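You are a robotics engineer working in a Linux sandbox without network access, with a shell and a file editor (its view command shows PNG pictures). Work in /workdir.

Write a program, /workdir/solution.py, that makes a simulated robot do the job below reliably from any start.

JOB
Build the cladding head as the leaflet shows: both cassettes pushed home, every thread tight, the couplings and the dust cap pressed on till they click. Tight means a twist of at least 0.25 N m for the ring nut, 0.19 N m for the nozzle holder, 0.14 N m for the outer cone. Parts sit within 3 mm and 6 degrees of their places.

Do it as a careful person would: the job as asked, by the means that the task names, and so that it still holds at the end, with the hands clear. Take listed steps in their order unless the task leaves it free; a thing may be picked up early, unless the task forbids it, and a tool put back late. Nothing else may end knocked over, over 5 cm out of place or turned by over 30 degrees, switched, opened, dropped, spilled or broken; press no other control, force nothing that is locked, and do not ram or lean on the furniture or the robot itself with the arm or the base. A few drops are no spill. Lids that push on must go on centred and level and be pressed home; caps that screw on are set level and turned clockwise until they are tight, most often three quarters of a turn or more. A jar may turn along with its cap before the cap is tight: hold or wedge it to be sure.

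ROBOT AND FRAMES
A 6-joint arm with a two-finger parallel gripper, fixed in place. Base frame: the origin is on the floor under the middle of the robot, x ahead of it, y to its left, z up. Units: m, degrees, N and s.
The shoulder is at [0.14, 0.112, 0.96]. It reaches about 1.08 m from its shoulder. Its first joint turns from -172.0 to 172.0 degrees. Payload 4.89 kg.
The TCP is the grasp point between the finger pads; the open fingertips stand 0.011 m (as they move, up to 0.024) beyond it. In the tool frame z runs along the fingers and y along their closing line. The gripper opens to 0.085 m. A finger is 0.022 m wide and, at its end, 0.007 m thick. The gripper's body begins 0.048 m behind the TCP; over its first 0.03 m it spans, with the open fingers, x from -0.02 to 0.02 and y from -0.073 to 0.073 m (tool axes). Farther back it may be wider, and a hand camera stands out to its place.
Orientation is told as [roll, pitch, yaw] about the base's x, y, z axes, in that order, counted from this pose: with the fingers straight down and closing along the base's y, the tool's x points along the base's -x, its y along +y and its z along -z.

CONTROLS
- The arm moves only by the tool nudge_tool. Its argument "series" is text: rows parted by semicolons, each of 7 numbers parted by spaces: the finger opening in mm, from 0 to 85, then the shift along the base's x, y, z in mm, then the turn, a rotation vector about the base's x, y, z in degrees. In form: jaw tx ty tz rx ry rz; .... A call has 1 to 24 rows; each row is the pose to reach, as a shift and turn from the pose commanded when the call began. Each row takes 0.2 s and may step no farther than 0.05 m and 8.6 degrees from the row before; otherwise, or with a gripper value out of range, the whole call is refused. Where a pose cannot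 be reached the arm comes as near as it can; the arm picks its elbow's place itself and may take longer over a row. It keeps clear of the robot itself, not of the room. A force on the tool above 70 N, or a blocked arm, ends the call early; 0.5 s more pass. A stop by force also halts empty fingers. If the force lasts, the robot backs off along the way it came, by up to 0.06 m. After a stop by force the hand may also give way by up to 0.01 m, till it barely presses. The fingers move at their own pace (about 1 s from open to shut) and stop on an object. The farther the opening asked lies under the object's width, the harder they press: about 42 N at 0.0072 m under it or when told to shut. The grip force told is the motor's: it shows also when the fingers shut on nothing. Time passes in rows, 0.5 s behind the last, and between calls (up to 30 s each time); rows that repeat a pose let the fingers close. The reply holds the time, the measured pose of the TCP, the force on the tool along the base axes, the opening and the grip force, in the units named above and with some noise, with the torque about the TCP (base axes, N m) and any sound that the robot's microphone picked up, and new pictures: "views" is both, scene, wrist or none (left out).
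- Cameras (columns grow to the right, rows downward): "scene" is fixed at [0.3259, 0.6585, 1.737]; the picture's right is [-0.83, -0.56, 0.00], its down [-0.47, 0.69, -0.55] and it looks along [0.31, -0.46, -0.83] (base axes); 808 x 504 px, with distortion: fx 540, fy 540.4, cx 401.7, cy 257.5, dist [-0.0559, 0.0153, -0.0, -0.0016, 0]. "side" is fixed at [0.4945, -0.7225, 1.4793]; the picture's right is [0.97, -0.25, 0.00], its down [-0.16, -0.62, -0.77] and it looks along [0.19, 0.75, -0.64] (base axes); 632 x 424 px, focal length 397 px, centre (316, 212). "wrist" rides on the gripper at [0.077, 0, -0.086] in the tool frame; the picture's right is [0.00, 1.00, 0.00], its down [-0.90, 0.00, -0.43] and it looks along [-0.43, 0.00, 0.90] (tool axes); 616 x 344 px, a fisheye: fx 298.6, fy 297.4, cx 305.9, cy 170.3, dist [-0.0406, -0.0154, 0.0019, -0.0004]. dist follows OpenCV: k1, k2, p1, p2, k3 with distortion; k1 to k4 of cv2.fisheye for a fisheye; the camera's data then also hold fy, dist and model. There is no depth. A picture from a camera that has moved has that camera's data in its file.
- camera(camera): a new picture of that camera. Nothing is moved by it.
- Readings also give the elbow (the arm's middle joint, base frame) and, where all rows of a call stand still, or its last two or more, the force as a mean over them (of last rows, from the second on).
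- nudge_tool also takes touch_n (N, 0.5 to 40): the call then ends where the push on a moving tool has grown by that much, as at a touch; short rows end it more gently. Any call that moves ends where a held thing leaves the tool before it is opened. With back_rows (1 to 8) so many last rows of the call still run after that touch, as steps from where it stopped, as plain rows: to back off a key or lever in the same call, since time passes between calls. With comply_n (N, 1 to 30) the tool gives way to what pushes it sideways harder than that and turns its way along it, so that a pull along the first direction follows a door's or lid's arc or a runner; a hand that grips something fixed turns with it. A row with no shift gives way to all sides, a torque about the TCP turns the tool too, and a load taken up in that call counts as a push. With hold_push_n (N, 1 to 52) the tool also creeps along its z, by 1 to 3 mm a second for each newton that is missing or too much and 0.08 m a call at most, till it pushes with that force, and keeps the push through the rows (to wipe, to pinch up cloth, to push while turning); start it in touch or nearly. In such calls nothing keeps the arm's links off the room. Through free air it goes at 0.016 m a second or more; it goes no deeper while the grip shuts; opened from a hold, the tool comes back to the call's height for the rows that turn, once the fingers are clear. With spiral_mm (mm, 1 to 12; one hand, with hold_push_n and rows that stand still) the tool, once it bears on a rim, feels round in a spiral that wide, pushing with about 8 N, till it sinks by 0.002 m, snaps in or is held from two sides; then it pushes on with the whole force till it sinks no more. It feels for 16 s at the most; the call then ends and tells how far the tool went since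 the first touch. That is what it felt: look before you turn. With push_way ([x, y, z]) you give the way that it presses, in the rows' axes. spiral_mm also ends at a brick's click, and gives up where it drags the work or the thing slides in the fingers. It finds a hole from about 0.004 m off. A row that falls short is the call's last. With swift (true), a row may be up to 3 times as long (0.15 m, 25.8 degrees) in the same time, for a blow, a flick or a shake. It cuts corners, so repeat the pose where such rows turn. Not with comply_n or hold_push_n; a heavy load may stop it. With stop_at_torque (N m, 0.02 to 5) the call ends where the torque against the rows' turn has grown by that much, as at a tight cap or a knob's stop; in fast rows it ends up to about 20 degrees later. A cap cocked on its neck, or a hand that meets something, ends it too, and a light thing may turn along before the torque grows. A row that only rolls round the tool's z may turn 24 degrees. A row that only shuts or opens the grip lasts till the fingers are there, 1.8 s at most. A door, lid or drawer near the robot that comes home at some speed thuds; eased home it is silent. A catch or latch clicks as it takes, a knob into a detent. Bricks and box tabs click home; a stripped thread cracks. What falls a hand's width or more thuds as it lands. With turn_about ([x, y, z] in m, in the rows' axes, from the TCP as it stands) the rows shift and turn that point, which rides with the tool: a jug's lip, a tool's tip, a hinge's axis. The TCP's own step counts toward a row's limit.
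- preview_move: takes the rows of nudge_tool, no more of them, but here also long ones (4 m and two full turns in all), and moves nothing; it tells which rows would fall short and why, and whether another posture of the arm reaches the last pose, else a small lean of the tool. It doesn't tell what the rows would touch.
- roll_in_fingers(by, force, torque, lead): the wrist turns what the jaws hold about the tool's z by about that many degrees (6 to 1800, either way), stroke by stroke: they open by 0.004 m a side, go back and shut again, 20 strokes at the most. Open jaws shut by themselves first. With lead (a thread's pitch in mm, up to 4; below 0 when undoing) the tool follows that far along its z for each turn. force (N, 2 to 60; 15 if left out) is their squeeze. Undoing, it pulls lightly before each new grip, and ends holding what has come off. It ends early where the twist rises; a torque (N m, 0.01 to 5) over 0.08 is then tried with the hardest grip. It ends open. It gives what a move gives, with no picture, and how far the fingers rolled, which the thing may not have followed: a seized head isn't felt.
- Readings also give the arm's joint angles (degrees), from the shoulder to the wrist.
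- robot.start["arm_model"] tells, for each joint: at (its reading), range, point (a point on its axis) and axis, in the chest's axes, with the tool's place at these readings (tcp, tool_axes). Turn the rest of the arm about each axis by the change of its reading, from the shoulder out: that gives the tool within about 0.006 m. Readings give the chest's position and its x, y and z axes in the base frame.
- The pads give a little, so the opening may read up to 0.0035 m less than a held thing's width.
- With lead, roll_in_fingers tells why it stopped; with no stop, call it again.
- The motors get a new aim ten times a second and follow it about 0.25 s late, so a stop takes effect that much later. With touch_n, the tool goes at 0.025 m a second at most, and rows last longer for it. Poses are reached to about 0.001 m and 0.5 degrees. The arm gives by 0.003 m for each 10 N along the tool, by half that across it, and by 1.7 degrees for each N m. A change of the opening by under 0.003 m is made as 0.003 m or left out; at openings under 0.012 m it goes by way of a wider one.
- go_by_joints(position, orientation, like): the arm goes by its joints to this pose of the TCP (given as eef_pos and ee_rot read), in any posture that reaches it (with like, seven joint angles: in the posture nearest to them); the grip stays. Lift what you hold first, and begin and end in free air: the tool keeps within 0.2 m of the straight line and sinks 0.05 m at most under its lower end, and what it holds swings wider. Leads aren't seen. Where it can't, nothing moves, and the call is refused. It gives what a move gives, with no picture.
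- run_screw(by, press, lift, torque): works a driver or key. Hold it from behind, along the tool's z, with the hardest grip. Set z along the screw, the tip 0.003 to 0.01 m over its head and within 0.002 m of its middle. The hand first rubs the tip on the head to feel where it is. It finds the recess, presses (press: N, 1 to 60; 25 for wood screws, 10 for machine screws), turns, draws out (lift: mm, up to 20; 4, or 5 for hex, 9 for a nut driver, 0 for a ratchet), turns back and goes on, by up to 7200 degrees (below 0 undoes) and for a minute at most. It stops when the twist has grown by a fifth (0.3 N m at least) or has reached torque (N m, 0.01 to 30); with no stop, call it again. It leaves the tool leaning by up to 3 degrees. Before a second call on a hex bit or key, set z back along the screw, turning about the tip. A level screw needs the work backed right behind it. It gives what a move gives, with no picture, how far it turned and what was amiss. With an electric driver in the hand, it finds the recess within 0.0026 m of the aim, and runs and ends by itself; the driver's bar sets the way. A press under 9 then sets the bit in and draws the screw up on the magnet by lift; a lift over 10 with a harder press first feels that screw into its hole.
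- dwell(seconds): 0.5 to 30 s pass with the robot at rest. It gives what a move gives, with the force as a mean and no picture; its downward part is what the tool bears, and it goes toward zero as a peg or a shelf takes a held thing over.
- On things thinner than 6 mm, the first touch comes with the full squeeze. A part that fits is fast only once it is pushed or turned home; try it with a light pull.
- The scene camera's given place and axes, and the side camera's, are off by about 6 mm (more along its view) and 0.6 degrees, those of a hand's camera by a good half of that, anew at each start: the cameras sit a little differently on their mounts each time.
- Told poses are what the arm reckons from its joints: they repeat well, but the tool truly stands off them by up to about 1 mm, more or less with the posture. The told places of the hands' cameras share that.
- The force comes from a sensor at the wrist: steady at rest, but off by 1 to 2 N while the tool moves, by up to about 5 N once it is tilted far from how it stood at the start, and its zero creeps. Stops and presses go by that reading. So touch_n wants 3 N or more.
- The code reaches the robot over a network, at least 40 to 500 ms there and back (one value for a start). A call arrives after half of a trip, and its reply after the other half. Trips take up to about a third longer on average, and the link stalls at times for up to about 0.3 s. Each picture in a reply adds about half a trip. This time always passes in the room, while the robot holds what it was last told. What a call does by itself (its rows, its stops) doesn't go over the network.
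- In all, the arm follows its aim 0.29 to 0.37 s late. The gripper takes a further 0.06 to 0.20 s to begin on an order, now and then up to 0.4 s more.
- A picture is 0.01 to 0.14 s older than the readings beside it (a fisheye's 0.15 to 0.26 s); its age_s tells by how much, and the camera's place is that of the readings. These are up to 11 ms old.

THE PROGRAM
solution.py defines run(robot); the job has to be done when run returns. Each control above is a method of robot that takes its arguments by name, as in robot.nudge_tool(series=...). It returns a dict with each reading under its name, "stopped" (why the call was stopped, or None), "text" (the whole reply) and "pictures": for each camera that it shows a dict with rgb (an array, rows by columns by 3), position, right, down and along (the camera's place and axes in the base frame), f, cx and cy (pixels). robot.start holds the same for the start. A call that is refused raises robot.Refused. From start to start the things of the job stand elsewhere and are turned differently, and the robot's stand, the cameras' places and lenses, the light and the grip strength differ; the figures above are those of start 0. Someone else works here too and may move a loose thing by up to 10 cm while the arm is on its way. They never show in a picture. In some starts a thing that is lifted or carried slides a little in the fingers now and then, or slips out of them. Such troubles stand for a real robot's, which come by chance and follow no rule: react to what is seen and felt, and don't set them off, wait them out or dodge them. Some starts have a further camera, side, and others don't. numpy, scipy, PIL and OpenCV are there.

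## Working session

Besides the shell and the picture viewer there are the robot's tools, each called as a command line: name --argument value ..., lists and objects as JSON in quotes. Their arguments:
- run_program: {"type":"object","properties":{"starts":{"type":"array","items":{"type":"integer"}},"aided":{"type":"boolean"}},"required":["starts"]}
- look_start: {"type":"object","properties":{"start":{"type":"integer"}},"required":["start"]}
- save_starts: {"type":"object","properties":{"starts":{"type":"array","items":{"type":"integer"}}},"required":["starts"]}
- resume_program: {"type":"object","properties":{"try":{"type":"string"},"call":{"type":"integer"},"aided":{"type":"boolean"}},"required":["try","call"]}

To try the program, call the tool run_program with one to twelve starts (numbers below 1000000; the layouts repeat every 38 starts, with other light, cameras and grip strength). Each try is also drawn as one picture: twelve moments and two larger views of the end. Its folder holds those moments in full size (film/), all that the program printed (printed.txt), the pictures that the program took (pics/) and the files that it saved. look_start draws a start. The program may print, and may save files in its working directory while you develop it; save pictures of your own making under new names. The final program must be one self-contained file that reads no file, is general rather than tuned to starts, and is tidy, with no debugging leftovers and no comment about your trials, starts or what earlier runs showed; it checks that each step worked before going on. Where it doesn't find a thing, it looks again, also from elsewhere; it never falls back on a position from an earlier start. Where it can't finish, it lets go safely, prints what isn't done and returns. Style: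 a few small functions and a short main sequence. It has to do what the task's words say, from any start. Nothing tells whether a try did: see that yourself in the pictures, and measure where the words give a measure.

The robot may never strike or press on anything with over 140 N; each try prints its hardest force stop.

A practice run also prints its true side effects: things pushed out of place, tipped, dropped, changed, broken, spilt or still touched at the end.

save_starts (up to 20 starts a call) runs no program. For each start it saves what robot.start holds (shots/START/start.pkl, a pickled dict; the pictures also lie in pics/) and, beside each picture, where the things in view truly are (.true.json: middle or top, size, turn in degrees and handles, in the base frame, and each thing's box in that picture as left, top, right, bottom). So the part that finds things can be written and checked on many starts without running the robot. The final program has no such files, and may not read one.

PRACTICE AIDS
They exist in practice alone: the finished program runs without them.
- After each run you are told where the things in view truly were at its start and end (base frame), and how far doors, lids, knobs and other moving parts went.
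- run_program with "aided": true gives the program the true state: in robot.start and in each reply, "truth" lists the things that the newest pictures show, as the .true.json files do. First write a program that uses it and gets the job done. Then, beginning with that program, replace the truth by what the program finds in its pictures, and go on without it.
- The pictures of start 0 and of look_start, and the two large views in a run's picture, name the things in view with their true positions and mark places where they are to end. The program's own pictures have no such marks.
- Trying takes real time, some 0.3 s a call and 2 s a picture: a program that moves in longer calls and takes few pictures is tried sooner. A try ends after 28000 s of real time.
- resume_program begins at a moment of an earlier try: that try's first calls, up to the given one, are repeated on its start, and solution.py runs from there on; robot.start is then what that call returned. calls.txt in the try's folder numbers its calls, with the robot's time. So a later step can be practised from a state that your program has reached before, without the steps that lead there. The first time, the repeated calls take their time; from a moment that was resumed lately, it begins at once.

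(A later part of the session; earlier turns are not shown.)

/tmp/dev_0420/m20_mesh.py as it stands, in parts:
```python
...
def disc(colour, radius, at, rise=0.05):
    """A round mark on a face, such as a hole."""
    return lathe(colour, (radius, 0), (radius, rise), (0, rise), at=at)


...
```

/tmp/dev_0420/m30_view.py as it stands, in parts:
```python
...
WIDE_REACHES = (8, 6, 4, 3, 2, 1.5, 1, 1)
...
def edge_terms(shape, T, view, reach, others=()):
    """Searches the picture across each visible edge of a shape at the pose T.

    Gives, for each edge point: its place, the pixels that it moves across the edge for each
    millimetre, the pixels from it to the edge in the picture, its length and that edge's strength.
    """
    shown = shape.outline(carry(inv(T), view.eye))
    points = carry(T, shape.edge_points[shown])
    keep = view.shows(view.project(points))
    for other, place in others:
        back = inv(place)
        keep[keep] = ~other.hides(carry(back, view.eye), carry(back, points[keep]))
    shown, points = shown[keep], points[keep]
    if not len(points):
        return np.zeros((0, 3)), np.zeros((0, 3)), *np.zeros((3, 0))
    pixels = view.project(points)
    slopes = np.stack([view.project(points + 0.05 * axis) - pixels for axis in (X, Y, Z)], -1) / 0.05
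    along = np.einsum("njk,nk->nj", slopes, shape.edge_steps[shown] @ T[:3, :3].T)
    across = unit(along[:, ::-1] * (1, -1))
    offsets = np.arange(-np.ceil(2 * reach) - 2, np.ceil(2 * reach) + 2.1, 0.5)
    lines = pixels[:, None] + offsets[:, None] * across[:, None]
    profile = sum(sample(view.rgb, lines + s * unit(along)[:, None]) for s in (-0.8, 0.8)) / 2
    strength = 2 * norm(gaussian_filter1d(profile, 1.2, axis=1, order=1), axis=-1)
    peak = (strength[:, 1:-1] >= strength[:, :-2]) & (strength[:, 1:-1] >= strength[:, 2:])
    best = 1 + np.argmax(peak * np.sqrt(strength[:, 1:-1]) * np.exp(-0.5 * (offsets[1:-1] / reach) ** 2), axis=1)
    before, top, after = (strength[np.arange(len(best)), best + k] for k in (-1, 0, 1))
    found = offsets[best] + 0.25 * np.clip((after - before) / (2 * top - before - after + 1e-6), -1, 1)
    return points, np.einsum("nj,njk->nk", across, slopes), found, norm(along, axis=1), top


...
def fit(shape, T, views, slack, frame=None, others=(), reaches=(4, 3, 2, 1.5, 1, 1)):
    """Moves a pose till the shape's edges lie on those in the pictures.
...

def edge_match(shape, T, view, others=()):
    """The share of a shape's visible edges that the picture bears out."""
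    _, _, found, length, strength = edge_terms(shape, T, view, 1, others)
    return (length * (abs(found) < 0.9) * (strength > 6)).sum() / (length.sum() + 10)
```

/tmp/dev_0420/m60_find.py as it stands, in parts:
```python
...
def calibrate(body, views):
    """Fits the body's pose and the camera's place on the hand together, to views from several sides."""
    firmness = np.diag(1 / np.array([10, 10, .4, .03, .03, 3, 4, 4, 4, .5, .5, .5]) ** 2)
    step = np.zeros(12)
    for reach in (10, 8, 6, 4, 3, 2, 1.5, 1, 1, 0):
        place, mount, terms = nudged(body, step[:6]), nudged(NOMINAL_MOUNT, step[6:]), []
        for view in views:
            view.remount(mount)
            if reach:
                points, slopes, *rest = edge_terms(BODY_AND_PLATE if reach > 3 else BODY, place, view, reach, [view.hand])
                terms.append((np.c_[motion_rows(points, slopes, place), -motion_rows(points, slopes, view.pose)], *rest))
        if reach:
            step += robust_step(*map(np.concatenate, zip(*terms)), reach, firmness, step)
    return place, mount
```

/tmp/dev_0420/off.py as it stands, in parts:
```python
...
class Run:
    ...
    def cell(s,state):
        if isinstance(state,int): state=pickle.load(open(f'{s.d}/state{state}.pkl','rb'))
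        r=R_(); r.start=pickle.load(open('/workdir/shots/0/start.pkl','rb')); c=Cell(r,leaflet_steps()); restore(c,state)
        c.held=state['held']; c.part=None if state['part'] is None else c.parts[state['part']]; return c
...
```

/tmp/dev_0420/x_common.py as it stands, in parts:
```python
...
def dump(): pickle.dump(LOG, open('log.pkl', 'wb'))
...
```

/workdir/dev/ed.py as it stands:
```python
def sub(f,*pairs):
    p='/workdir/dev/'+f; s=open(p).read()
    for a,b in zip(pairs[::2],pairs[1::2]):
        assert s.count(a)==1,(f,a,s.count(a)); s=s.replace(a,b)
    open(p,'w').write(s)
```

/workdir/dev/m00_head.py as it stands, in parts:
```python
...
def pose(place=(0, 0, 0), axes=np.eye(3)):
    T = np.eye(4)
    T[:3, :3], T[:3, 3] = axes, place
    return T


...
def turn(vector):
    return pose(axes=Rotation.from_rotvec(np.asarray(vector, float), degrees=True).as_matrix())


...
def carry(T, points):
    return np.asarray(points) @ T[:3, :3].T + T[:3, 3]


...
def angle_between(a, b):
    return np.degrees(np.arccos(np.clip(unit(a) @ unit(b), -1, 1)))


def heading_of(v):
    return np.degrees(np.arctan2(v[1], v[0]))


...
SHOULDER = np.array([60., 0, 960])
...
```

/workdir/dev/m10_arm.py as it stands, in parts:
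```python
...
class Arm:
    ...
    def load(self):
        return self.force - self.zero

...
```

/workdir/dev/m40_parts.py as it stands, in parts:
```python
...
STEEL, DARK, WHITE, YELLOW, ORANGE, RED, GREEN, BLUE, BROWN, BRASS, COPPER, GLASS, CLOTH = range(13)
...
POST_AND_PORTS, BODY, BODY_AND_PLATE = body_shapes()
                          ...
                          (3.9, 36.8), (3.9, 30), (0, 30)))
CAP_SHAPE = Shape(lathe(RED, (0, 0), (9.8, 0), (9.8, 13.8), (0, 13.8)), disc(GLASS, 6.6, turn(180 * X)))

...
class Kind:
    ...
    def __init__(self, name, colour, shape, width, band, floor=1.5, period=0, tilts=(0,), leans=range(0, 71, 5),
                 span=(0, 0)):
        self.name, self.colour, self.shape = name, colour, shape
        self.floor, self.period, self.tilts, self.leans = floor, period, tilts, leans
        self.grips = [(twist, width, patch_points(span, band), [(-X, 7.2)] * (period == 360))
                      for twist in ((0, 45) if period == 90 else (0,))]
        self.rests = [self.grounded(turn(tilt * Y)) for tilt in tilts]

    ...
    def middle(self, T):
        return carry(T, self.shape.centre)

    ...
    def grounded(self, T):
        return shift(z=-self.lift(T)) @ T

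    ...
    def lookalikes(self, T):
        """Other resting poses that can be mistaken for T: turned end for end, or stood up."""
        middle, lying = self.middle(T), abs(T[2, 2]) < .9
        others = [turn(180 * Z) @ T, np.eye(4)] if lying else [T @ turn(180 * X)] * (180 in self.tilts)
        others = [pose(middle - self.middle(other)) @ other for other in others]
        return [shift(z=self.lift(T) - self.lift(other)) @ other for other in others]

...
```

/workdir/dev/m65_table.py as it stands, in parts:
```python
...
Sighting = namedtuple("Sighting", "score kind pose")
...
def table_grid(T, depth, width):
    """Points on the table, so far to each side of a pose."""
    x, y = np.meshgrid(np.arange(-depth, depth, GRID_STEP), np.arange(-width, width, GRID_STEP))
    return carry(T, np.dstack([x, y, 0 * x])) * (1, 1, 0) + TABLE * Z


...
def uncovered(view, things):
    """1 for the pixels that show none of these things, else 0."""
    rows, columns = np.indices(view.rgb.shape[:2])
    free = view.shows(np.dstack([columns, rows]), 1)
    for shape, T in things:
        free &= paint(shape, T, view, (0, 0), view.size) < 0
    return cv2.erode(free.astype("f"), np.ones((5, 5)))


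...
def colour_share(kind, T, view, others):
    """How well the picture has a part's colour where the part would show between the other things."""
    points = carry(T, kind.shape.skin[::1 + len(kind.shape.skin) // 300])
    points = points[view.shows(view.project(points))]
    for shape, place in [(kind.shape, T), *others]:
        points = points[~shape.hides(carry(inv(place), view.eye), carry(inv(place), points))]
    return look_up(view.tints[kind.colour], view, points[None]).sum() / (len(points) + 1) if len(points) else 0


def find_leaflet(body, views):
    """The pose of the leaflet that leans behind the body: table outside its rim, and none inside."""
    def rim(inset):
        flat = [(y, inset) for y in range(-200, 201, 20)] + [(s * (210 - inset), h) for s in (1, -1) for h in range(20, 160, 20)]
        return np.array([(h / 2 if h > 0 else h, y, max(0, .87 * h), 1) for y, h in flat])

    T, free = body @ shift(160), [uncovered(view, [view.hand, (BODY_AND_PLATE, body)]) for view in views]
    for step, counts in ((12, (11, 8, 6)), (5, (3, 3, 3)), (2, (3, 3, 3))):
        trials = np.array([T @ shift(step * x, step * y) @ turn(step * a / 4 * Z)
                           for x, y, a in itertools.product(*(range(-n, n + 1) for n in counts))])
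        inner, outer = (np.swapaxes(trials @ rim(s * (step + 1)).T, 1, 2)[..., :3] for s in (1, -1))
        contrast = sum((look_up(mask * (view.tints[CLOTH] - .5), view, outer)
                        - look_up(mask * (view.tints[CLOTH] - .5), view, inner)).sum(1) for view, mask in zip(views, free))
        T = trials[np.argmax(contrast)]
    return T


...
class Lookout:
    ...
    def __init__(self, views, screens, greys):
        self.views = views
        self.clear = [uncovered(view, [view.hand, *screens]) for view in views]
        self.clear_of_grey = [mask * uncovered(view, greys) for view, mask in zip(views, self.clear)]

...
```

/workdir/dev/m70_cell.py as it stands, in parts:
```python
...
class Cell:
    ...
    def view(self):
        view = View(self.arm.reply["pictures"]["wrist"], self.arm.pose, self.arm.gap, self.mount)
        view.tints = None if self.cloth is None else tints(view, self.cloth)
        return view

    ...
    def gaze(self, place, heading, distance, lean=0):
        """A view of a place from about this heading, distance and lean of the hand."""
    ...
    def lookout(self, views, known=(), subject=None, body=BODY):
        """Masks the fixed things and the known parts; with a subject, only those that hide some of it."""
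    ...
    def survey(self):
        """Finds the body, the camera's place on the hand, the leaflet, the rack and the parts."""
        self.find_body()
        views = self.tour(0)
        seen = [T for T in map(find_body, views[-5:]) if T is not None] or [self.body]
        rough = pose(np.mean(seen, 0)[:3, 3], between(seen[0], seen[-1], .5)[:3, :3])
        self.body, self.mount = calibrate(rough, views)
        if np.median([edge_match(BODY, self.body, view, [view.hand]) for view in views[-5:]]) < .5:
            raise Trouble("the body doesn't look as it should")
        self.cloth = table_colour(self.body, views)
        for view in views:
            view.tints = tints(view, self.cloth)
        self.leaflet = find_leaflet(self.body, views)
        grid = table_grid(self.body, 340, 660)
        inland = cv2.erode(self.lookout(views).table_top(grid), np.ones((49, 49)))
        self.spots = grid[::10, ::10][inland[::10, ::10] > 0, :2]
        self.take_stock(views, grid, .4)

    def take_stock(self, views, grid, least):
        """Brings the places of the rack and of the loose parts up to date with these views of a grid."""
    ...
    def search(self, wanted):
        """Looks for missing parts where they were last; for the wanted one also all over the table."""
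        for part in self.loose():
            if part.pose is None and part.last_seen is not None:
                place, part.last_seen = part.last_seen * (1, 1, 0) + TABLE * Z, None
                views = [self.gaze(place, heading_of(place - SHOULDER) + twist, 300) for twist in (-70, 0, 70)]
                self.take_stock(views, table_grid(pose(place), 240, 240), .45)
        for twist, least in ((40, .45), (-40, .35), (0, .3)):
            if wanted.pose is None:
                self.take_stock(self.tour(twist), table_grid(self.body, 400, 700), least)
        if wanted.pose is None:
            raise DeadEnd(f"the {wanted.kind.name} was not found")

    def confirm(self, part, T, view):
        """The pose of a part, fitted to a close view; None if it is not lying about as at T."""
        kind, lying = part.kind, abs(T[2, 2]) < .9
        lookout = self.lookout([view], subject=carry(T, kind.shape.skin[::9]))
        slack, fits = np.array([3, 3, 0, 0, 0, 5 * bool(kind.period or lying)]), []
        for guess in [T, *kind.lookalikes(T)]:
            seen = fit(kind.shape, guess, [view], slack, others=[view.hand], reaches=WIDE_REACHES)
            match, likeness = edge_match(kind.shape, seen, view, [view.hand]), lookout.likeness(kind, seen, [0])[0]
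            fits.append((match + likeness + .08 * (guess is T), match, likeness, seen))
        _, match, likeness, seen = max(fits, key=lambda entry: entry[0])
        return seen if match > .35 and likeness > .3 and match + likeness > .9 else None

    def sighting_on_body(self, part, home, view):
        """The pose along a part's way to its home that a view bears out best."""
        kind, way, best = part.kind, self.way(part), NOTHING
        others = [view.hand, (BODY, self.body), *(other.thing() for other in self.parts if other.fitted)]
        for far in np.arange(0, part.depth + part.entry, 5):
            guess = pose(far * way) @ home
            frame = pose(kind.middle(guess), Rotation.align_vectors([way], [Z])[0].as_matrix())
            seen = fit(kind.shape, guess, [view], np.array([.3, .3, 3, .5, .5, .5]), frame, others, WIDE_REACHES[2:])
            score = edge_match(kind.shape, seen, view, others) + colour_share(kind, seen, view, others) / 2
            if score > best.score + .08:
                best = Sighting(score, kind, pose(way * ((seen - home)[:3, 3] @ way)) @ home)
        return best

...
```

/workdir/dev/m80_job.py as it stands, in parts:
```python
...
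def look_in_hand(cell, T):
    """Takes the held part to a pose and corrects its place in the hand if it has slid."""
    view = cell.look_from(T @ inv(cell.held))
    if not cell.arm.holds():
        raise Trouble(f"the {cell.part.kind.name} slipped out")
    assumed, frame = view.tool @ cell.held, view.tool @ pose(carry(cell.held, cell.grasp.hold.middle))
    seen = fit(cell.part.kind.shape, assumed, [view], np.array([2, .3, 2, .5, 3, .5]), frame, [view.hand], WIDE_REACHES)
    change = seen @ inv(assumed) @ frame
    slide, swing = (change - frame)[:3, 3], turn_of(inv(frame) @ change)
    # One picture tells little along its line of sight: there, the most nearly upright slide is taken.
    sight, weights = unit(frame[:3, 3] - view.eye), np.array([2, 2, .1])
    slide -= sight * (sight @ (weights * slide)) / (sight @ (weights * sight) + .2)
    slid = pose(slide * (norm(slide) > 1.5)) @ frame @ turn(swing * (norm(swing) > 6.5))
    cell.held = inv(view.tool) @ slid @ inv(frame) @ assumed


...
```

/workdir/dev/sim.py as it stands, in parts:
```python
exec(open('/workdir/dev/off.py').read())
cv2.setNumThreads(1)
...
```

View /workdir/v/a.png

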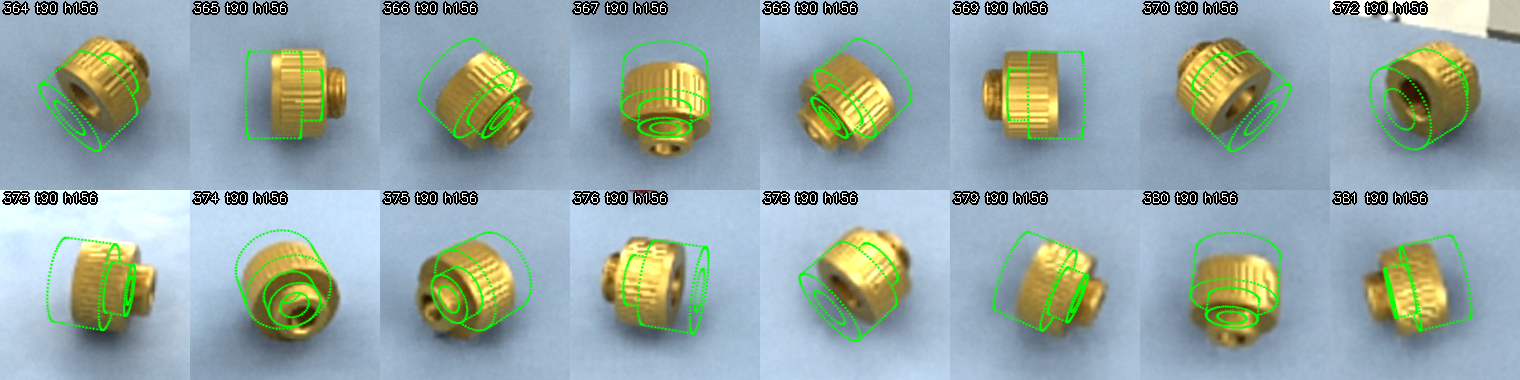

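```bash
cd /workdir/dev; cat > /tmp/e.py <<'E'
exec(open('/workdir/dev/ed.py').read())
sub('m40_parts.py','disc(GLASS, 6.6, turn(180 * X))','disc(RED, 6.6, turn(180 * X))',
'''        middle, lying = self.middle(T), abs(T[2, 2]) < .9
        others = [turn(180 * Z) @ T, np.eye(4)] if lying else [T @ turn(180 * X)] * (180 in self.tilts)
        others = [pose(middle - self.middle(other)) @ other for other in others]
''','''        others = [turn(180 * Z) @ T, np.eye(4)] if abs(T[2, 2]) < .9 else [T @ turn(180 * X)] * (180 in self.tilts)
        others = [pose(carry(T, self.waist) - carry(other, self.waist)) @ other for other in others]
''','''        self.name, self.colour, self.shape = name, colour, shape
''','''        self.name, self.colour, self.shape, self.waist = name, colour, shape, np.mean(band) * Z
''')
sub('m30_view.py','''def edge_match(shape, T, view, others=()):
    """The share of a shape's visible edges that the picture bears out."""
    _, _, found, length, strength = edge_terms(shape, T, view, 1, others)
    return (length * (abs(found) < 0.9) * (strength > 6)).sum() / (length.sum() + 10)''','''def edge_tally(shape, T, view, others=()):
    """The length of a shape's edges that the picture bears out, and that of all its visible edges."""
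    _, _, found, length, strength = edge_terms(shape, T, view, 1, others)
    return (length * (abs(found) < 0.9) * (strength > 6)).sum(), length.sum() + 10


def edge_match(shape, T, view, others=()):
    return np.divide(*edge_tally(shape, T, view, others))''')
sub('m70_cell.py','''        for guess in [T, *kind.lookalikes(T)]:
            seen = fit(kind.shape, guess, [view], slack, others=[view.hand], reaches=WIDE_REACHES)
            match, likeness = edge_match(kind.shape, seen, view, [view.hand]), lookout.likeness(kind, seen, [0])[0]
            fits.append((match + likeness + .08 * (guess is T), match, likeness, seen))
''','''        scale = edge_tally(kind.shape, T, view, [view.hand])[1]
        for guess in [T, *kind.lookalikes(T)]:
            seen = fit(kind.shape, guess, [view], slack, others=[view.hand], reaches=WIDE_REACHES)
            found, visible = edge_tally(kind.shape, seen, view, [view.hand])
            likeness = lookout.likeness(kind, seen, [0])[0]
            fits.append(((2 * found - visible) / scale + likeness + .1 * (guess is T), found / visible, likeness, seen))
''')
E
python3 /tmp/e.py; cat > /tmp/t.py <<'E'
exec(open('/workdir/dev/off.py').read())
cv2.setNumThreads(1)
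rows=[]
for d in sorted(glob.glob('/workdir/runs/02[1-7]_*/events.pkl'))[int(sys.argv[1])::2]:
    name=d.split('/')[-2]; r=Run(name)
    for e in r.events:
        if e['tag']!='confirm': continue
        c=r.cell(e['state']); p=c.parts[e['part']]; k=p.kind; T=e['T']
        if not k.lookalikes(T): continue
        v=r.view(e['view'],True); lo=c.lookout([v],subject=carry(T,k.shape.skin[::9])); lying=abs(T[2,2])<.9
        slack=np.array([3,3,0,0,0,5*bool(k.period or lying)]); row=[]; scale=edge_tally(k.shape,T,v,[v.hand])[1]
        for g in [T,*k.lookalikes(T)]:
            s=fit(k.shape,g,[v],slack,others=[v.hand],reaches=WIDE_REACHES); a,b=edge_tally(k.shape,s,v,[v.hand]); l=lo.likeness(k,s,[0])[0]
            row.append((a/b,l,(2*a-b)/scale))
        rows.append((name,e['view'],k.name,angle_between(T[:3,2],Z),np.array(row),e['seen'] is not None and angle_between(e['seen'][:3,2],T[:3,2])>40,e['seen'] is None))
pickle.dump(rows,open('/tmp/rows%s.pkl'%sys.argv[1],'wb'))
E
export OMP_NUM_THREADS=1; python3 /tmp/t.py 0 & python3 /tmp/t.py 1; wait; cat > /tmp/t3.py <<'E'
import pickle,numpy as np
np.set_printoptions(precision=2,suppress=True)
R=pickle.load(open('/tmp/rows0.pkl','rb'))+pickle.load(open('/tmp/rows1.pkl','rb')); print(len(R))
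out=[]
for name,v,k,t,row,fl,no in R:
    new=row[:,2]+row[:,1]; old=row[:,0]+row[:,1]
    out.append((new[0]-new[1:].max(),old[0]-old[1:].max(),name,v,k,round(t),row.ravel(),'FLIPPED'*int(fl),'NO'*no))
for o in sorted(out,key=lambda o:o[0])[:45]: print('%.2f %.2f'%o[:2],*o[2:])
E
python3 /tmp/t3.py
```

```text
338
-1.29 -0.79 026_start9 307 nozzle holder 180 [ 0.19  0.43 -0.61  0.66  0.76  0.35] FLIPPED 
-1.10 -0.57 027_start37 395 nozzle holder 180 [ 0.3   0.65 -0.41  0.75  0.77  0.56] FLIPPED 
-1.02 -0.66 026_start12 401 nozzle holder 90 [ 0.41  0.49 -0.18  0.8   0.76  0.57  0.39  0.53 -0.27]  
-0.94 -0.63 021_start6 51 blue coupling 90 [ 0.26  0.34 -0.49  0.56  0.67  0.12  0.25  0.26 -0.48]  
-0.69 -0.38 026_start9 295 nozzle holder 90 [ 0.54  0.67  0.08  0.81  0.78  0.67  0.43  0.58 -0.19]  
-0.22 -0.25 027_start37 383 nozzle holder 90 [ 0.81  0.67  0.63  0.91  0.82  0.71  0.39  0.58 -0.27]  
-0.19 -0.03 027_start37 308 dust cap 180 [ 0.21  0.21 -0.56  0.24  0.21 -0.37]  NO
-0.18 -0.02 027_start37 297 dust cap 90 [0.73 0.87 0.45 0.74 0.87 0.63 0.5  0.65 0.  ]  
-0.12 -0.02 026_start7 60 window cassette 0 [ 0.21  0.25 -0.53  0.26  0.23 -0.39]  NO
-0.10 -0.01 026_start16 47 window cassette 180 [0.54 0.81 0.08 0.6  0.76 0.22]  
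-0.10 -0.07 026_start9 435 dust cap 90 [ 0.62  0.82  0.23  0.46  0.82 -0.1   0.66  0.85  0.3 ]  
-0.09 0.00 025_start5 28 lens cassette 0 [ 0.02 -0.   -0.94  0.02  0.   -0.85]  NO
-0.07 -0.04 026_start9 56 window cassette 180 [ 0.31  0.5  -0.37  0.37  0.49 -0.29]  NO
-0.07 -0.08 025_start37 103 blue coupling 90 [ 0.32  0.49 -0.37  0.3   0.58 -0.4   0.26  0.36 -0.46]  NO
-0.06 0.06 026_start9 72 window cassette 0 [ 0.21  0.44 -0.63  0.23  0.36 -0.49]  NO
-0.04 0.02 025_start30 117 blue coupling 90 [ 0.55  0.78  0.09  0.61  0.7   0.21  0.11  0.2  -0.85]  
-0.03 -0.03 026_start9 436 dust cap 90 [ 0.63  0.83  0.26  0.47  0.83 -0.08  0.64  0.85  0.27]  
0.00 0.04 025_start5 107 blue coupling 90 [ 0.65  0.77  0.31  0.69  0.69  0.38  0.47  0.41 -0.06]  
0.01 -0.00 025_start37 60 red coupling 90 [ 0.12  0.17 -0.76  0.1   0.19 -0.78  0.11  0.14 -0.82]  NO
0.04 0.03 026_start7 16 lens cassette 0 [0.79 0.72 0.58 0.83 0.66 0.6 ]  
0.05 0.08 026_start9 61 window cassette 180 [0.55 0.71 0.1  0.56 0.62 0.14]  
0.05 0.05 025_start36 117 blue coupling 90 [ 0.16  0.22 -0.68  0.15  0.18 -0.69  0.14  0.18 -0.76]  NO
0.05 0.02 021_start6 16 red coupling 90 [ 0.47  0.49 -0.06  0.42  0.51 -0.13  0.17  0.25 -0.79] FLIPPED 
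0.06 0.05 025_start3 136 blue coupling 90 [ 0.51  0.76  0.03  0.51  0.72  0.01  0.31  0.45 -0.34]  
0.06 0.03 023_start30 178 green coupling 90 [ 0.29  0.28 -0.43  0.25  0.28 -0.49  0.08  0.13 -0.8 ]  NO
0.06 0.05 023_start30 128 blue coupling 90 [ 0.51  0.75  0.03  0.5   0.71  0.    0.07  0.21 -0.95]  
0.07 0.05 025_start2 16 lens cassette 0 [0.71 0.72 0.42 0.74 0.65 0.43]  
0.07 0.04 023_start1 45 window cassette 0 [0.77 0.73 0.55 0.8  0.66 0.54]  
0.07 0.02 026_start16 495 dust cap 90 [0.69 0.82 0.37 0.55 0.82 0.14 0.64 0.84 0.28]  
0.08 0.04 026_start9 76 window cassette 0 [0.82 0.72 0.63 0.85 0.65 0.63]  
0.10 0.04 026_start12 550 dust cap 90 [ 0.64  0.85  0.29  0.48  0.85 -0.06  0.59  0.86  0.18]  
0.11 -0.00 026_start7 282 nozzle holder 90 [ 0.74  0.68  0.47  0.74  0.67  0.37  0.29  0.35 -0.33]  
0.11 0.09 025_start3 110 red coupling 90 [ 0.76  0.66  0.52  0.74  0.6   0.47  0.2   0.36 -0.67]  
0.11 -0.00 026_start12 399 nozzle holder 90 [ 0.72  0.73  0.45  0.72  0.73  0.34  0.23  0.35 -0.44] FLIPPED 
0.13 0.08 025_start30 170 green coupling 90 [ 0.45  0.41 -0.1   0.4   0.38 -0.19  0.05  0.12 -0.85]  NO
0.14 0.09 023_start30 71 window cassette 0 [0.72 0.73 0.44 0.71 0.66 0.38]  
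0.14 0.03 026_start12 369 nozzle holder 90 [ 0.7   0.72  0.4   0.67  0.71  0.27  0.21  0.36 -0.47]  
0.14 -0.03 026_start16 43 window cassette 180 [ 0.15  0.59 -0.71  0.16  0.61 -0.86]  NO
0.14 0.02 026_start9 293 nozzle holder 90 [ 0.73  0.68  0.46  0.72  0.67  0.33  0.24  0.36 -0.41] FLIPPED 
0.14 0.01 026_start7 312 nozzle holder 90 [ 0.75  0.69  0.5   0.74  0.69  0.37  0.3   0.36 -0.33]  
0.14 -0.00 026_start12 57 window cassette 180 [ 0.17  0.46 -0.67  0.14  0.49 -0.84]  NO
0.15 0.10 026_start7 49 window cassette 180 [0.58 0.8  0.16 0.53 0.75 0.07]  
0.15 0.08 026_start9 119 red coupling 90 [ 0.29  0.24 -0.43  0.21  0.24 -0.58  0.16  0.16 -0.61]  NO
0.16 0.06 023_start6 312 inner cone 106 [ 0.54  0.65  0.08  0.45  0.67 -0.11  0.19  0.39 -0.69]  
0.16 0.09 023_start37 14 lens cassette 0 [0.86 0.75 0.72 0.85 0.68 0.64]  
```

```bash
cd /workdir/dev; grep -n "\.hand" m*.py x_patches.py | cut -c1-190; cat > /tmp/e.py <<'E'
exec(open('/workdir/dev/ed.py').read())
s=open('/workdir/dev/m70_cell.py').read(); a=s.index('    def confirm('); b=s.index('    def sighting_on_body')
sub('m70_cell.py',s[a:b],'''    def views_round(self, place, distance):
        return [self.gaze(place, heading_of(place - SHOULDER) + twist, distance) for twist in (-70, 0, 70)]

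    def readings(self, kind, T, views):
        """The poses at T and at its lookalikes that these views bear out, fitted to them, the best one first."""
        def tally(place):
            return np.sum([edge_tally(kind.shape, place, view) for view in views], axis=0)

        lookout, found = self.lookout(views, subject=carry(T, kind.shape.skin[::9])), []
        slack = np.array([3, 3, 0, 0, 0, 5 * bool(kind.period or abs(T[2, 2]) < .9)])
        for guess in [T, *kind.lookalikes(T)]:
            seen = fit(kind.shape, guess, views, slack, reaches=WIDE_REACHES)
            (borne_out, visible), likeness = tally(seen), lookout.likeness(kind, seen, range(len(views)))[0]
            if borne_out / visible > max(.35, .9 - likeness) and likeness > .3:
                found.append(Sighting((2 * borne_out - visible) / tally(T)[1] + likeness + .05 * (guess is T), kind, seen))
        return sorted(found, key=score_of, reverse=True)

    def confirm(self, part, T, view):
        """The pose of a part, from a close view and from more if in doubt; None if it is not about as at T."""
        found = self.readings(part.kind, T, [view])
        if any(angle_between(other.pose[:3, 2], T[:3, 2]) > 45 and other.score > found[0].score - .15 for other in found):
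            found = self.readings(part.kind, T, self.views_round(part.kind.middle(T), 190)) or found
        return found[0].pose if found else None

''','''                views = [self.gaze(place, heading_of(place - SHOULDER) + twist, 300) for twist in (-70, 0, 70)]
                self.take_stock(views, table_grid(pose(place), 240, 240), .45)
''','''                self.take_stock(self.views_round(place, 300), table_grid(pose(place), 240, 240), .45)
''','edge_match(BODY, self.body, view, [view.hand])','edge_match(BODY, self.body, view)',
'''        others = [view.hand, (BODY, self.body), *''','''        others = [(BODY, self.body), *''')
sub('m30_view.py','''    for other, place in others:
        back''','''    for other, place in [view.hand, *others]:
        back''')
sub('m60_find.py','place, view, reach, [view.hand])','place, view, reach)')
sub('m80_job.py','frame, [view.hand], WIDE_REACHES)','frame, reaches=WIDE_REACHES)')
sub('m65_table.py','[(kind.shape, T), *others]','[(kind.shape, T), view.hand, *others]',
'''    for shape, T in things:
        free &=''','''    for shape, T in [view.hand, *things]:
        free &=''','[view.hand, (BODY_AND_PLATE, body)]','[(BODY_AND_PLATE, body)]','uncovered(view, [view.hand, *screens])','uncovered(view, screens)')
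E
python3 /tmp/e.py; cat > /tmp/t.py <<'E'
exec(open('/workdir/dev/off.py').read())
r=Run('027_start37')
for i,what in ((18,0),(18,90),(18,150),(11,0),(11,90),(11,180)):
    ev=[e for e in r.events if e['tag']=='around' and e['part']==i and e['what']==what]
    c=r.cell(ev[0]['state']); p=c.parts[i]; k=p.kind; T=ev[0]['T']; views=[r.view(e['view'],True) for e in ev]
    if what==150: T=k.grounded(pose(T[:3,3])@turn(180*X)); T=fit(k.shape,T,views,np.array([9,9,0,0,0,0]),reaches=(16,12,8,6,4,2,1))
    if (i,what)==(11,90): T=k.lookalikes(T)[0]
    T=fit(k.shape,T,views,np.array([3,3,0,0,0,5]),reaches=WIDE_REACHES)
    print(k.name,what,k.middle(T))
    for idx in ((0,2,4),(1,3,5),(2,4,6),(7,8,9),(8,9,10)):
        print('  ',idx,' || '.join(' '.join('%.2f@%.0f'%(s.score,angle_between(s.pose[:3,2],T[:3,2])) for s in c.readings(k,G,[views[j] for j in idx])) for G in [T,*k.lookalikes(T)]))
E
OMP_NUM_THREADS=1 python3 /tmp/t.py
```

```text
m30_view.py:18:        self.tool, self.hand = tool, (hand_shape(gap), tool)
m60_find.py:43:                points, slopes, *rest = edge_terms(BODY_AND_PLATE if reach > 3 else BODY, place, view, reach, [view.hand])
m65_table.py:91:    T, free = body @ shift(160), [uncovered(view, [view.hand, (BODY_AND_PLATE, body)]) for view in views]
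m65_table.py:114:        self.clear = [uncovered(view, [view.hand, *screens]) for view in views]
m70_cell.py:131:        if np.median([edge_match(BODY, self.body, view, [view.hand]) for view in views[-5:]]) < .5:
m70_cell.py:202:        scale = edge_tally(kind.shape, T, view, [view.hand])[1]
m70_cell.py:204:            seen = fit(kind.shape, guess, [view], slack, others=[view.hand], reaches=WIDE_REACHES)
m70_cell.py:205:            found, visible = edge_tally(kind.shape, seen, view, [view.hand])
m70_cell.py:214:        others = [view.hand, (BODY, self.body), *(other.thing() for other in self.parts if other.fitted)]
m80_job.py:61:    seen = fit(cell.part.kind.shape, assumed, [view], np.array([2, .3, 2, .5, 3, .5]), frame, [view.hand], WIDE_REACHES)
x_patches.py:29:    m=edge_match(k.shape,S,view,[view.hand]); l=c.lookout([view],subject=carry(T,k.shape.skin[::9])).likeness(k,S,[0])[0]
x_patches.py:38:    seen=fit(k.shape,A,[v],np.array([2,.3,2,.5,3,.5]),frame,[v.hand],WIDE_REACHES); m=edge_match(k.shape,seen,v,[v.hand])
dust cap 0 [ 810.3  -260.1   746.87]
   (0, 2, 4) 1.59@0 1.16@180 || 1.37@0 1.14@180
   (1, 3, 5) 1.62@0 1.20@180 || 1.39@0 1.17@180
   (2, 4, 6) 1.72@0 1.29@180 || 1.46@0 1.23@180
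   (7, 8, 9) 1.25@0 0.92@180 || 1.09@0 0.93@180
   (8, 9, 10) 1.29@0 0.98@180 || 1.13@0 0.98@180
dust cap 90 [ 659.64 -137.13  749.82]
   (0, 2, 4) 1.42@0 1.33@180 || 1.34@180 1.33@0 || 
   (1, 3, 5) 1.50@1 1.36@179 0.44@90 || 1.39@1 1.35@179 0.47@90 || 0.55@90
   (2, 4, 6) 1.43@1 1.33@178 || 1.34@178 1.33@1 || 
   (7, 8, 9) 0.93@3 0.80@178 || 0.87@3 0.84@178 || 
   (8, 9, 10) 1.11@0 0.85@180 || 1.00@0 0.90@180 || 
dust cap 150 [ 650.82 -133.06  746.92]
   (0, 2, 4) 1.47@0 1.16@180 || 1.70@0 1.39@180
   (1, 3, 5) 1.56@0 1.23@180 || 1.81@0 1.48@180
   (2, 4, 6) 1.46@0 1.15@180 || 1.68@0 1.37@180
   (7, 8, 9) 1.07@0 0.83@180 || 1.17@0 0.96@180
   (8, 9, 10) 1.22@0 0.93@180 || 1.33@0 1.07@180
nozzle holder 0 [622.55 401.69 754.  ]
   (0, 2, 4) 1.25@0 || 1.32@0
   (1, 3, 5) 1.33@0 || 1.40@0
   (2, 4, 6) 1.32@0 || 1.40@0
   (7, 8, 9) 1.37@0 || 1.39@0
   (8, 9, 10) 1.28@0 || 1.29@0
nozzle holder 90 [ 635.22 -259.88  757.04]
   (0, 2, 4) 1.29@0 0.82@180 || 1.25@0 0.87@180 || 
   (1, 3, 5) 1.36@0 0.90@180 || 1.33@0 0.96@180 || 
   (2, 4, 6) 1.15@0 0.74@179 0.21@90 || 1.11@0 0.80@179 0.20@90 || 0.34@90
   (7, 8, 9) 1.51@1 1.03@179 || 1.50@1 1.10@179 || 0.59@90
   (8, 9, 10) 1.39@0 1.00@180 || 1.43@0 1.10@180 || 0.57@90
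nozzle holder 180 [ 634.8  -261.45  754.  ]
   (0, 2, 4) 1.32@0 || 1.40@0
   (1, 3, 5) 1.29@0 || 1.36@0
   (2, 4, 6) 1.30@0 || 1.37@0
   (7, 8, 9) 1.49@0 || 1.53@0
   (8, 9, 10) 1.38@0 || 1.40@0
```

```bash
cd /workdir; sed -i 's/edge_match(k.shape,S,view,\[view.hand\])/edge_match(k.shape,S,view)/; s/frame,\[v.hand\],WIDE_REACHES); m=edge_match(k.shape,seen,v,\[v.hand\])/frame,(),WIDE_REACHES); m=edge_match(k.shape,seen,v)/' dev/x_patches.py; cat > dev/tr.sh <<'E'
#!/bin/bash
# trace of a run between two calls
awk -v a=$2 -v b=$3 '{ if (match($0,/\[[0-9]+\] (nudge|roll_)/)) { s=substr($0,RSTART+1); n=s+0 } if (n>=a && n<=b) print }' /workdir/runs/$1/trace.txt | sed 's/ | hardest press[^|]*//; s/; the commanded pose is now the measured one//; s/^ *//; s/nudge //' | cut -c1-${4:-190}
E
chmod +x dev/tr.sh; dev/tr.sh 026_start12 126 160
```

```text
[126]  p [493.7 372.  774.2] gap 15.7/0.00 g 37 F [-0.1  1.9 -1.2] 
![127] touch_n=3.5 p [494.  372.3 763.4] gap 15.7/0.00 g 36 F [-0.5  1.6 -0.1] stopped in row 10: touch
[128]  p [494.  372.3 763.4] gap 22.3/22.8 g 0 F [-0.1  1.8 -1. ] 
[129]  p [493.6 372.2 813. ] gap 22.3/22.8 g 0 F [ 0.3  1.8 -1.7] 
confirm red coupling [-0.06  0.11 -0.  ] [ 0.   -0.    0.35] match 0.80 like 0.78
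PLAN 0.1s red coupling seat 0.10 0.10 40d 50u w 16 open 30 from (485 365 747.9 t90 h-139)
[130]  p [473.9 355.2 817.7] gap 29.5/29.8 g 0 F [-2.2 -0.1  0. ] 
[131]  p [474.  355.1 817.6] gap 29.5/29.8 g 0 F [-2.3 -0.7 -0.2] 
confirm red coupling [-0.2  -0.05 -0.  ] [-0.   0.  -0.5] match 0.81 like 0.62
[132]  p [473.9 355.2 787.9] gap 29.5/29.8 g 0 F [-2.6  0.1 -0.6] 
[133] touch_n=6 p [473.7 354.9 767.3] gap 29.5/29.8 g 0 F [-2.   0.1 -0.5] 
[134]  p [473.6 354.9 767.3] gap 15.7/0.00 g 37 F [-2.5 -0.3 -0.3] 
[135]  p [472.8 355.7 775.2] gap 15.7/0.00 g 37 F [-2.1  0.  -1. ] 
[136]  p [472.8 355.5 816.9] gap 15.7/0.00 g 37 F [-2.1 -0.2 -1.1] 
[137]  p [716.1 353.1 948.4] gap 15.7/0.00 g 37 F [-1.9  2.6 -2.7] 
[138]  p [710.5 352.6 864. ] gap 15.7/0.00 g 37 F [-1.5  2.6 -2.8] 
in hand [-0.52  0.2  -0.83  0.07 -6.2   0.11] match 0.60 
[139]  p [712.2 352.4 846.2] gap 15.7/0.00 g 37 F [-1.4  2.3 -3. ] 
left 14.2 [-0.04 -0.17 14.15 -0.06 -0.41  0.27]
![140] touch_n=4 p [712.  352.3 841.6] gap 15.7/0.00 g 37 F [-1.1  2.4 -1.6] stopped in row 5: touch
left 9.6 [ 0.15  0.02  9.59 -0.06 -0.51  0.27]
![141] touch_n=4 p [712.  352.3 841.6] gap 15.7/0.00 g 37 F [-1.1  2.3 -1.9] stopped in row 3: touch
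left 9.6 [ 0.08  0.02  9.55 -0.06 -0.41  0.27]
![142] hold_push_n=9 spiral_mm=3.5 p [717.2 349.1 828.9] gap 15.7/0.00 g 37 F [-2.4  2.7 -0.5] the tool went since the first touch: [0.0051, -0.003, -0.0124] | stopped in row 4: it sank and 
[143]  p [717.3 349.  830.1] gap 15.7/0.00 g 36 F [-2.1  2.5 -3.1] 
left -0.9 [-4.39  0.86 -0.91  0.25 -3.31  1.49]
[144]  p [717.3 349.  830.1] gap 22.3/22.8 g 0 F [-2.5  2.2 -2.8] 
[145]  p [717.2 349.1 869.8] gap 22.3/22.8 g 0 F [-1.9  2.1 -3.5] 
[146]  p [694.8 361.9 892.3] gap 0.0/0.00 g 29 F [-0.1  0.   0.2] 
[147]  p [694.8 362.2 873.1] gap 0.0/0.00 g 30 F [-0.2  0.3  0.2] 
[148] touch_n=4 p [694.9 362.2 852.6] gap 0.0/0.00 g 30 F [-0.2  0.6 -0.1] 
[149]  p [695.  362.1 896.7] gap 0.0/0.00 g 30 F [-0.3  0.4 -0.3] 
[150]  p [701.3 388.1 893.6] gap 85.1/85.0 g 0 F [0.6 0.7 0.4] 
[151]  p [701.2 388.1 893.7] gap 85.1/85.0 g 0 F [0.1 1.  0.4] 
seated red coupling -3.40 score 0.30
[152]  p [672.8 376.7 894.2] gap 85.1/85.0 g 0 F [-0.1 -0.2  0.7] 
seated red coupling -0.47 score 0.48
[153]  p [716.4 377.8 893.4] gap 85.1/85.0 g 0 F [0.3 0.8 0. ] 
seated red coupling 0.20 score 0.32
LOST red coupling look_at_seat
TROUBLE Trouble('the red coupling did not click')
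[154]  p [655.9 395.4 925.1] gap 85.1/85.0 g 0 F [ 0.5  0.3 -0.3] 
[155]  p [609.2 313.8 904.8] gap 85.1/85.0 g 0 F [-0.8  0.   0.2] 
[156]  p [677.  312.9 925.1] gap 85.1/85.0 g 0 F [0.2 0.1 0.2] 
STOCK of 3 views rack (675 -30 750.0 t0 h-0)
SEARCHED red coupling (700 362 813.9 t90 h-31)
PLAN 0.2s red coupling seat -0.17 -0.17 50d 40u w 16 open 30 from (700 362 813.9 t90 h-31)
[157]  p [715.  353.5 881.3] gap 30.4/29.8 g 0 F [-1.4  2.  -2.9] 
confirm red coupling [-0.02 -0.05 -0.  ] [-0.  -0.   0.9] match 0.78 like 0.57
[158]  p [716.  352.6 851.7] gap 30.4/29.8 g 0 F [-1.8  2.2 -3. ] 
[159] touch_n=6 p [715.4 353.2 832. ] gap 30.4/29.8 g 0 F [-1.5  2.5 -3. ] 
[160]  p [715.4 353.2 832. ] gap 15.7/0.00 g 37 F [-1.5  2.2 -2.8] 
```

```bash
cd /workdir; cat > dev/hstat.py <<'E'
import re,glob,sys,collections,numpy as np
D=collections.defaultdict(list)
for f in sorted(glob.glob('/workdir/runs/%s/trace.txt'%sys.argv[1])):
    kind=None; L=open(f).read().split('\n')
    for i,l in enumerate(L):
        m=re.match(r' PLAN [\d.]+s (\w+ \w+) (\w+).* (\d+[ud]) (\d+[ud]) w',l)
        if m: kind=m.group(1).split()[1] if 'cone' not in m.group(1) else m.group(1); act=m.group(2); lean=m.group(3)+'/'+m.group(4)
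        m=re.match(r'  in hand \[([^\]]*)\] match ([\d.]+)',l)
        if m:
            v=np.array(m.group(1).split(),float); lefts=[]
            for x in L[i+1:i+30]:
                if re.match(r' PLAN|==|  in hand',x): break
                if x.startswith('   left'): lefts.append(x.split()[1])
            D[kind].append((v,float(m.group(2)),f.split('/')[-2],act,lean,lefts))
for k,R in D.items():
    V=np.array([r[0] for r in R]); print(k,len(R),'swing pct',np.percentile(abs(V[:,4]),[50,80,90,95]).round(1),'slide',np.percentile(np.hypot(V[:,0],V[:,2]),[50,80,90,95]).round(1))
    for r in R:
        if abs(r[0][4])>float(sys.argv[2]): print('     ',r[2],r[3],r[4],r[0][[0,2,4]],r[1],' '.join(r[5]))
E
python3 dev/hstat.py '02[3-6]*' 2.5
```

```text
outer cone 33 swing pct [1.2 2.1 2.9 3.1] slide [1.8 2.2 2.5 2.5]
      023_start1 SET_ASIDE 0u/0u [ 1.32 -0.88  3.37] 0.82 
      023_start33 SET_ASIDE 5d/5d [ 0.9  -1.01  2.89] 0.84 
      025_start3 SET_ASIDE 0d/0u [ 1.12 -0.78  2.92] 0.83 
      025_start37 SET_ASIDE 0d/0u [ 1.33 -0.81  3.26] 0.81 
      025_start5 SET_ASIDE 50u/48d [ 0.76 -0.79 -2.92] 0.85 
cassette 48 swing pct [0.5 1.  1.6 3.3] slide [0.8 1.2 1.4 1.6]
      025_start30 seat 5d/5d [0.42 0.29 3.58] 0.73 64.0 57.7 57.7 57.9 57.6 57.0 57.0 28.1 27.9 20.9
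      026_start12 SET_ASIDE 60u/55d [ 1.16 -0.21 -4.12] 0.63 
      026_start16 SET_ASIDE 50d/65u [-0.9  -0.44  2.85] 0.66 
      026_start7 SET_ASIDE 50d/65u [-1.4  -1.24  5.06] 0.85 
coupling 71 swing pct [0.3 0.8 1.  2.5] slide [0.5 0.8 1.  1.2]
      023_start30 seat 30d/60u [0.22 0.64 2.86] 0.72 13.7 8.8 0.2
      023_start37 seat 40d/50u [-0.82 -1.2  -2.75] 0.52 14.0 5.2 -2.2
      023_start6 seat 45d/45u [-1.02 -0.48 -2.52] 0.54 14.1 6.0 -2.4
      025_start37 seat 40d/50u [-0.63 -1.11 -2.51] 0.51 13.9 3.9 2.1 -2.5
      026_start12 seat 40d/50u [-0.52 -0.83 -6.2 ] 0.6 14.2 9.6 9.6 -0.9
ring 33 swing pct [0.5 1.1 1.2 1.3] slide [0.9 1.4 1.8 2. ]
jacket 18 swing pct [0.4 1.2 1.8 2.3] slide [0.5 1.2 1.5 2.2]
carrier 15 swing pct [0.2 0.4 0.5 0.6] slide [0.5 0.8 1.1 1.1]
diffuser 13 swing pct [1.3 1.6 1.7 1.8] slide [1.8 2.  2.2 3.3]
nut 21 swing pct [1.  1.4 1.6 3.4] slide [1.2 1.6 1.7 1.8]
      025_start2 seat 0d/0d [-1.08  1.5  -3.35] 0.83 21.4 0.7
      026_start9 seat 0d/0d [0.59 0.88 4.73] 0.63 
holder 25 swing pct [1.2 1.8 2.  2.2] slide [1.9 2.5 2.7 4. ]
      026_start16 SET_ASIDE 45d/45u [-0.95  2.11  4.3 ] 0.84 
inner cone 15 swing pct [0.5 1.3 1.3 1.5] slide [0.2 0.5 0.5 0.6]
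jet 78 swing pct [0.7 2.1 2.4 2.6] slide [0.7 1.7 2.1 2.4]
      023_start1 seat 10d/5u [-0.49 -0.67  2.61] 0.53 19.1 0.0
      023_start6 seat 10d/5u [-0.63 -0.79  2.68] 0.52 19.1 0.0
      025_start3 seat 10d/5u [-0.7  -0.78  2.59] 0.54 19.7 1.5
      026_start12 seat 10d/5u [-0.95  1.39  2.55] 0.87 
      026_start12 seat 10d/5u [-1.21  1.73 -4.23] 0.57 
      026_start9 seat 10d/5u [-1.12  1.32  2.6 ] 0.82 
cap 13 swing pct [0.5 1.3 1.6 1.8] slide [1.5 1.7 2.3 2.5]
```

```bash
cd /workdir; ls; ls dev; wc -l dev/m*.py; cat dev/mkf.sh dev/mkd.sh; cat dev/ed.py
```

```text
dev
pics
runs
shots
solution.py
start0
v
M0.npy
ba0.py
base0.py
bodies.pkl
cal.pkl
cstat.py
e1.py
e2.py
e3.py
ed.py
hstat.py
m00_head.py
m10_arm.py
m20_mesh.py
m30_view.py
m40_parts.py
m50_plan.py
m60_find.py
m65_table.py
m70_cell.py
m80_job.py
mk.sh
mkd.sh
mkf.sh
off.py
old
pstat.py
resurvey.py
sheet.py
sim.py
tools.py
tr.sh
truth.py
x1.py
x10.py
x2.py
x3.py
x4.py
x5.py
x6.py
x7.py
x8.py
x9.py
x_cell.py
x_common.py
x_debug.py
x_patches.py
  139 dev/m00_head.py
  109 dev/m10_arm.py
  100 dev/m20_mesh.py
  120 dev/m30_view.py
  136 dev/m40_parts.py
  288 dev/m50_plan.py
   47 dev/m60_find.py
  235 dev/m65_table.py
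  244 dev/m70_cell.py
  442 dev/m80_job.py
 1860 total
#!/bin/bash
cd /workdir/dev; cat m[0-9]*.py > ../solution.py; python3 -m py_compile ../solution.py && rm -rf ../__pycache__
#!/bin/bash
# debug build; arguments: python list of the part numbers to install (or None), extra files to append
cd /workdir/dev; O=${1:-None}; shift
(cat m[0-9]*.py; sed '/^exec(open/d' x_debug.py | sed "s#^ONLY = None#ONLY = $O#"; cat x_patches.py "$@") > ../solution.py; python3 -m py_compile ../solution.py && rm -rf ../__pycache__
def sub(f,*pairs):
    p='/workdir/dev/'+f; s=open(p).read()
    for a,b in zip(pairs[::2],pairs[1::2]):
        assert s.count(a)==1,(f,a,s.count(a)); s=s.replace(a,b)
    open(p,'w').write(s)
```

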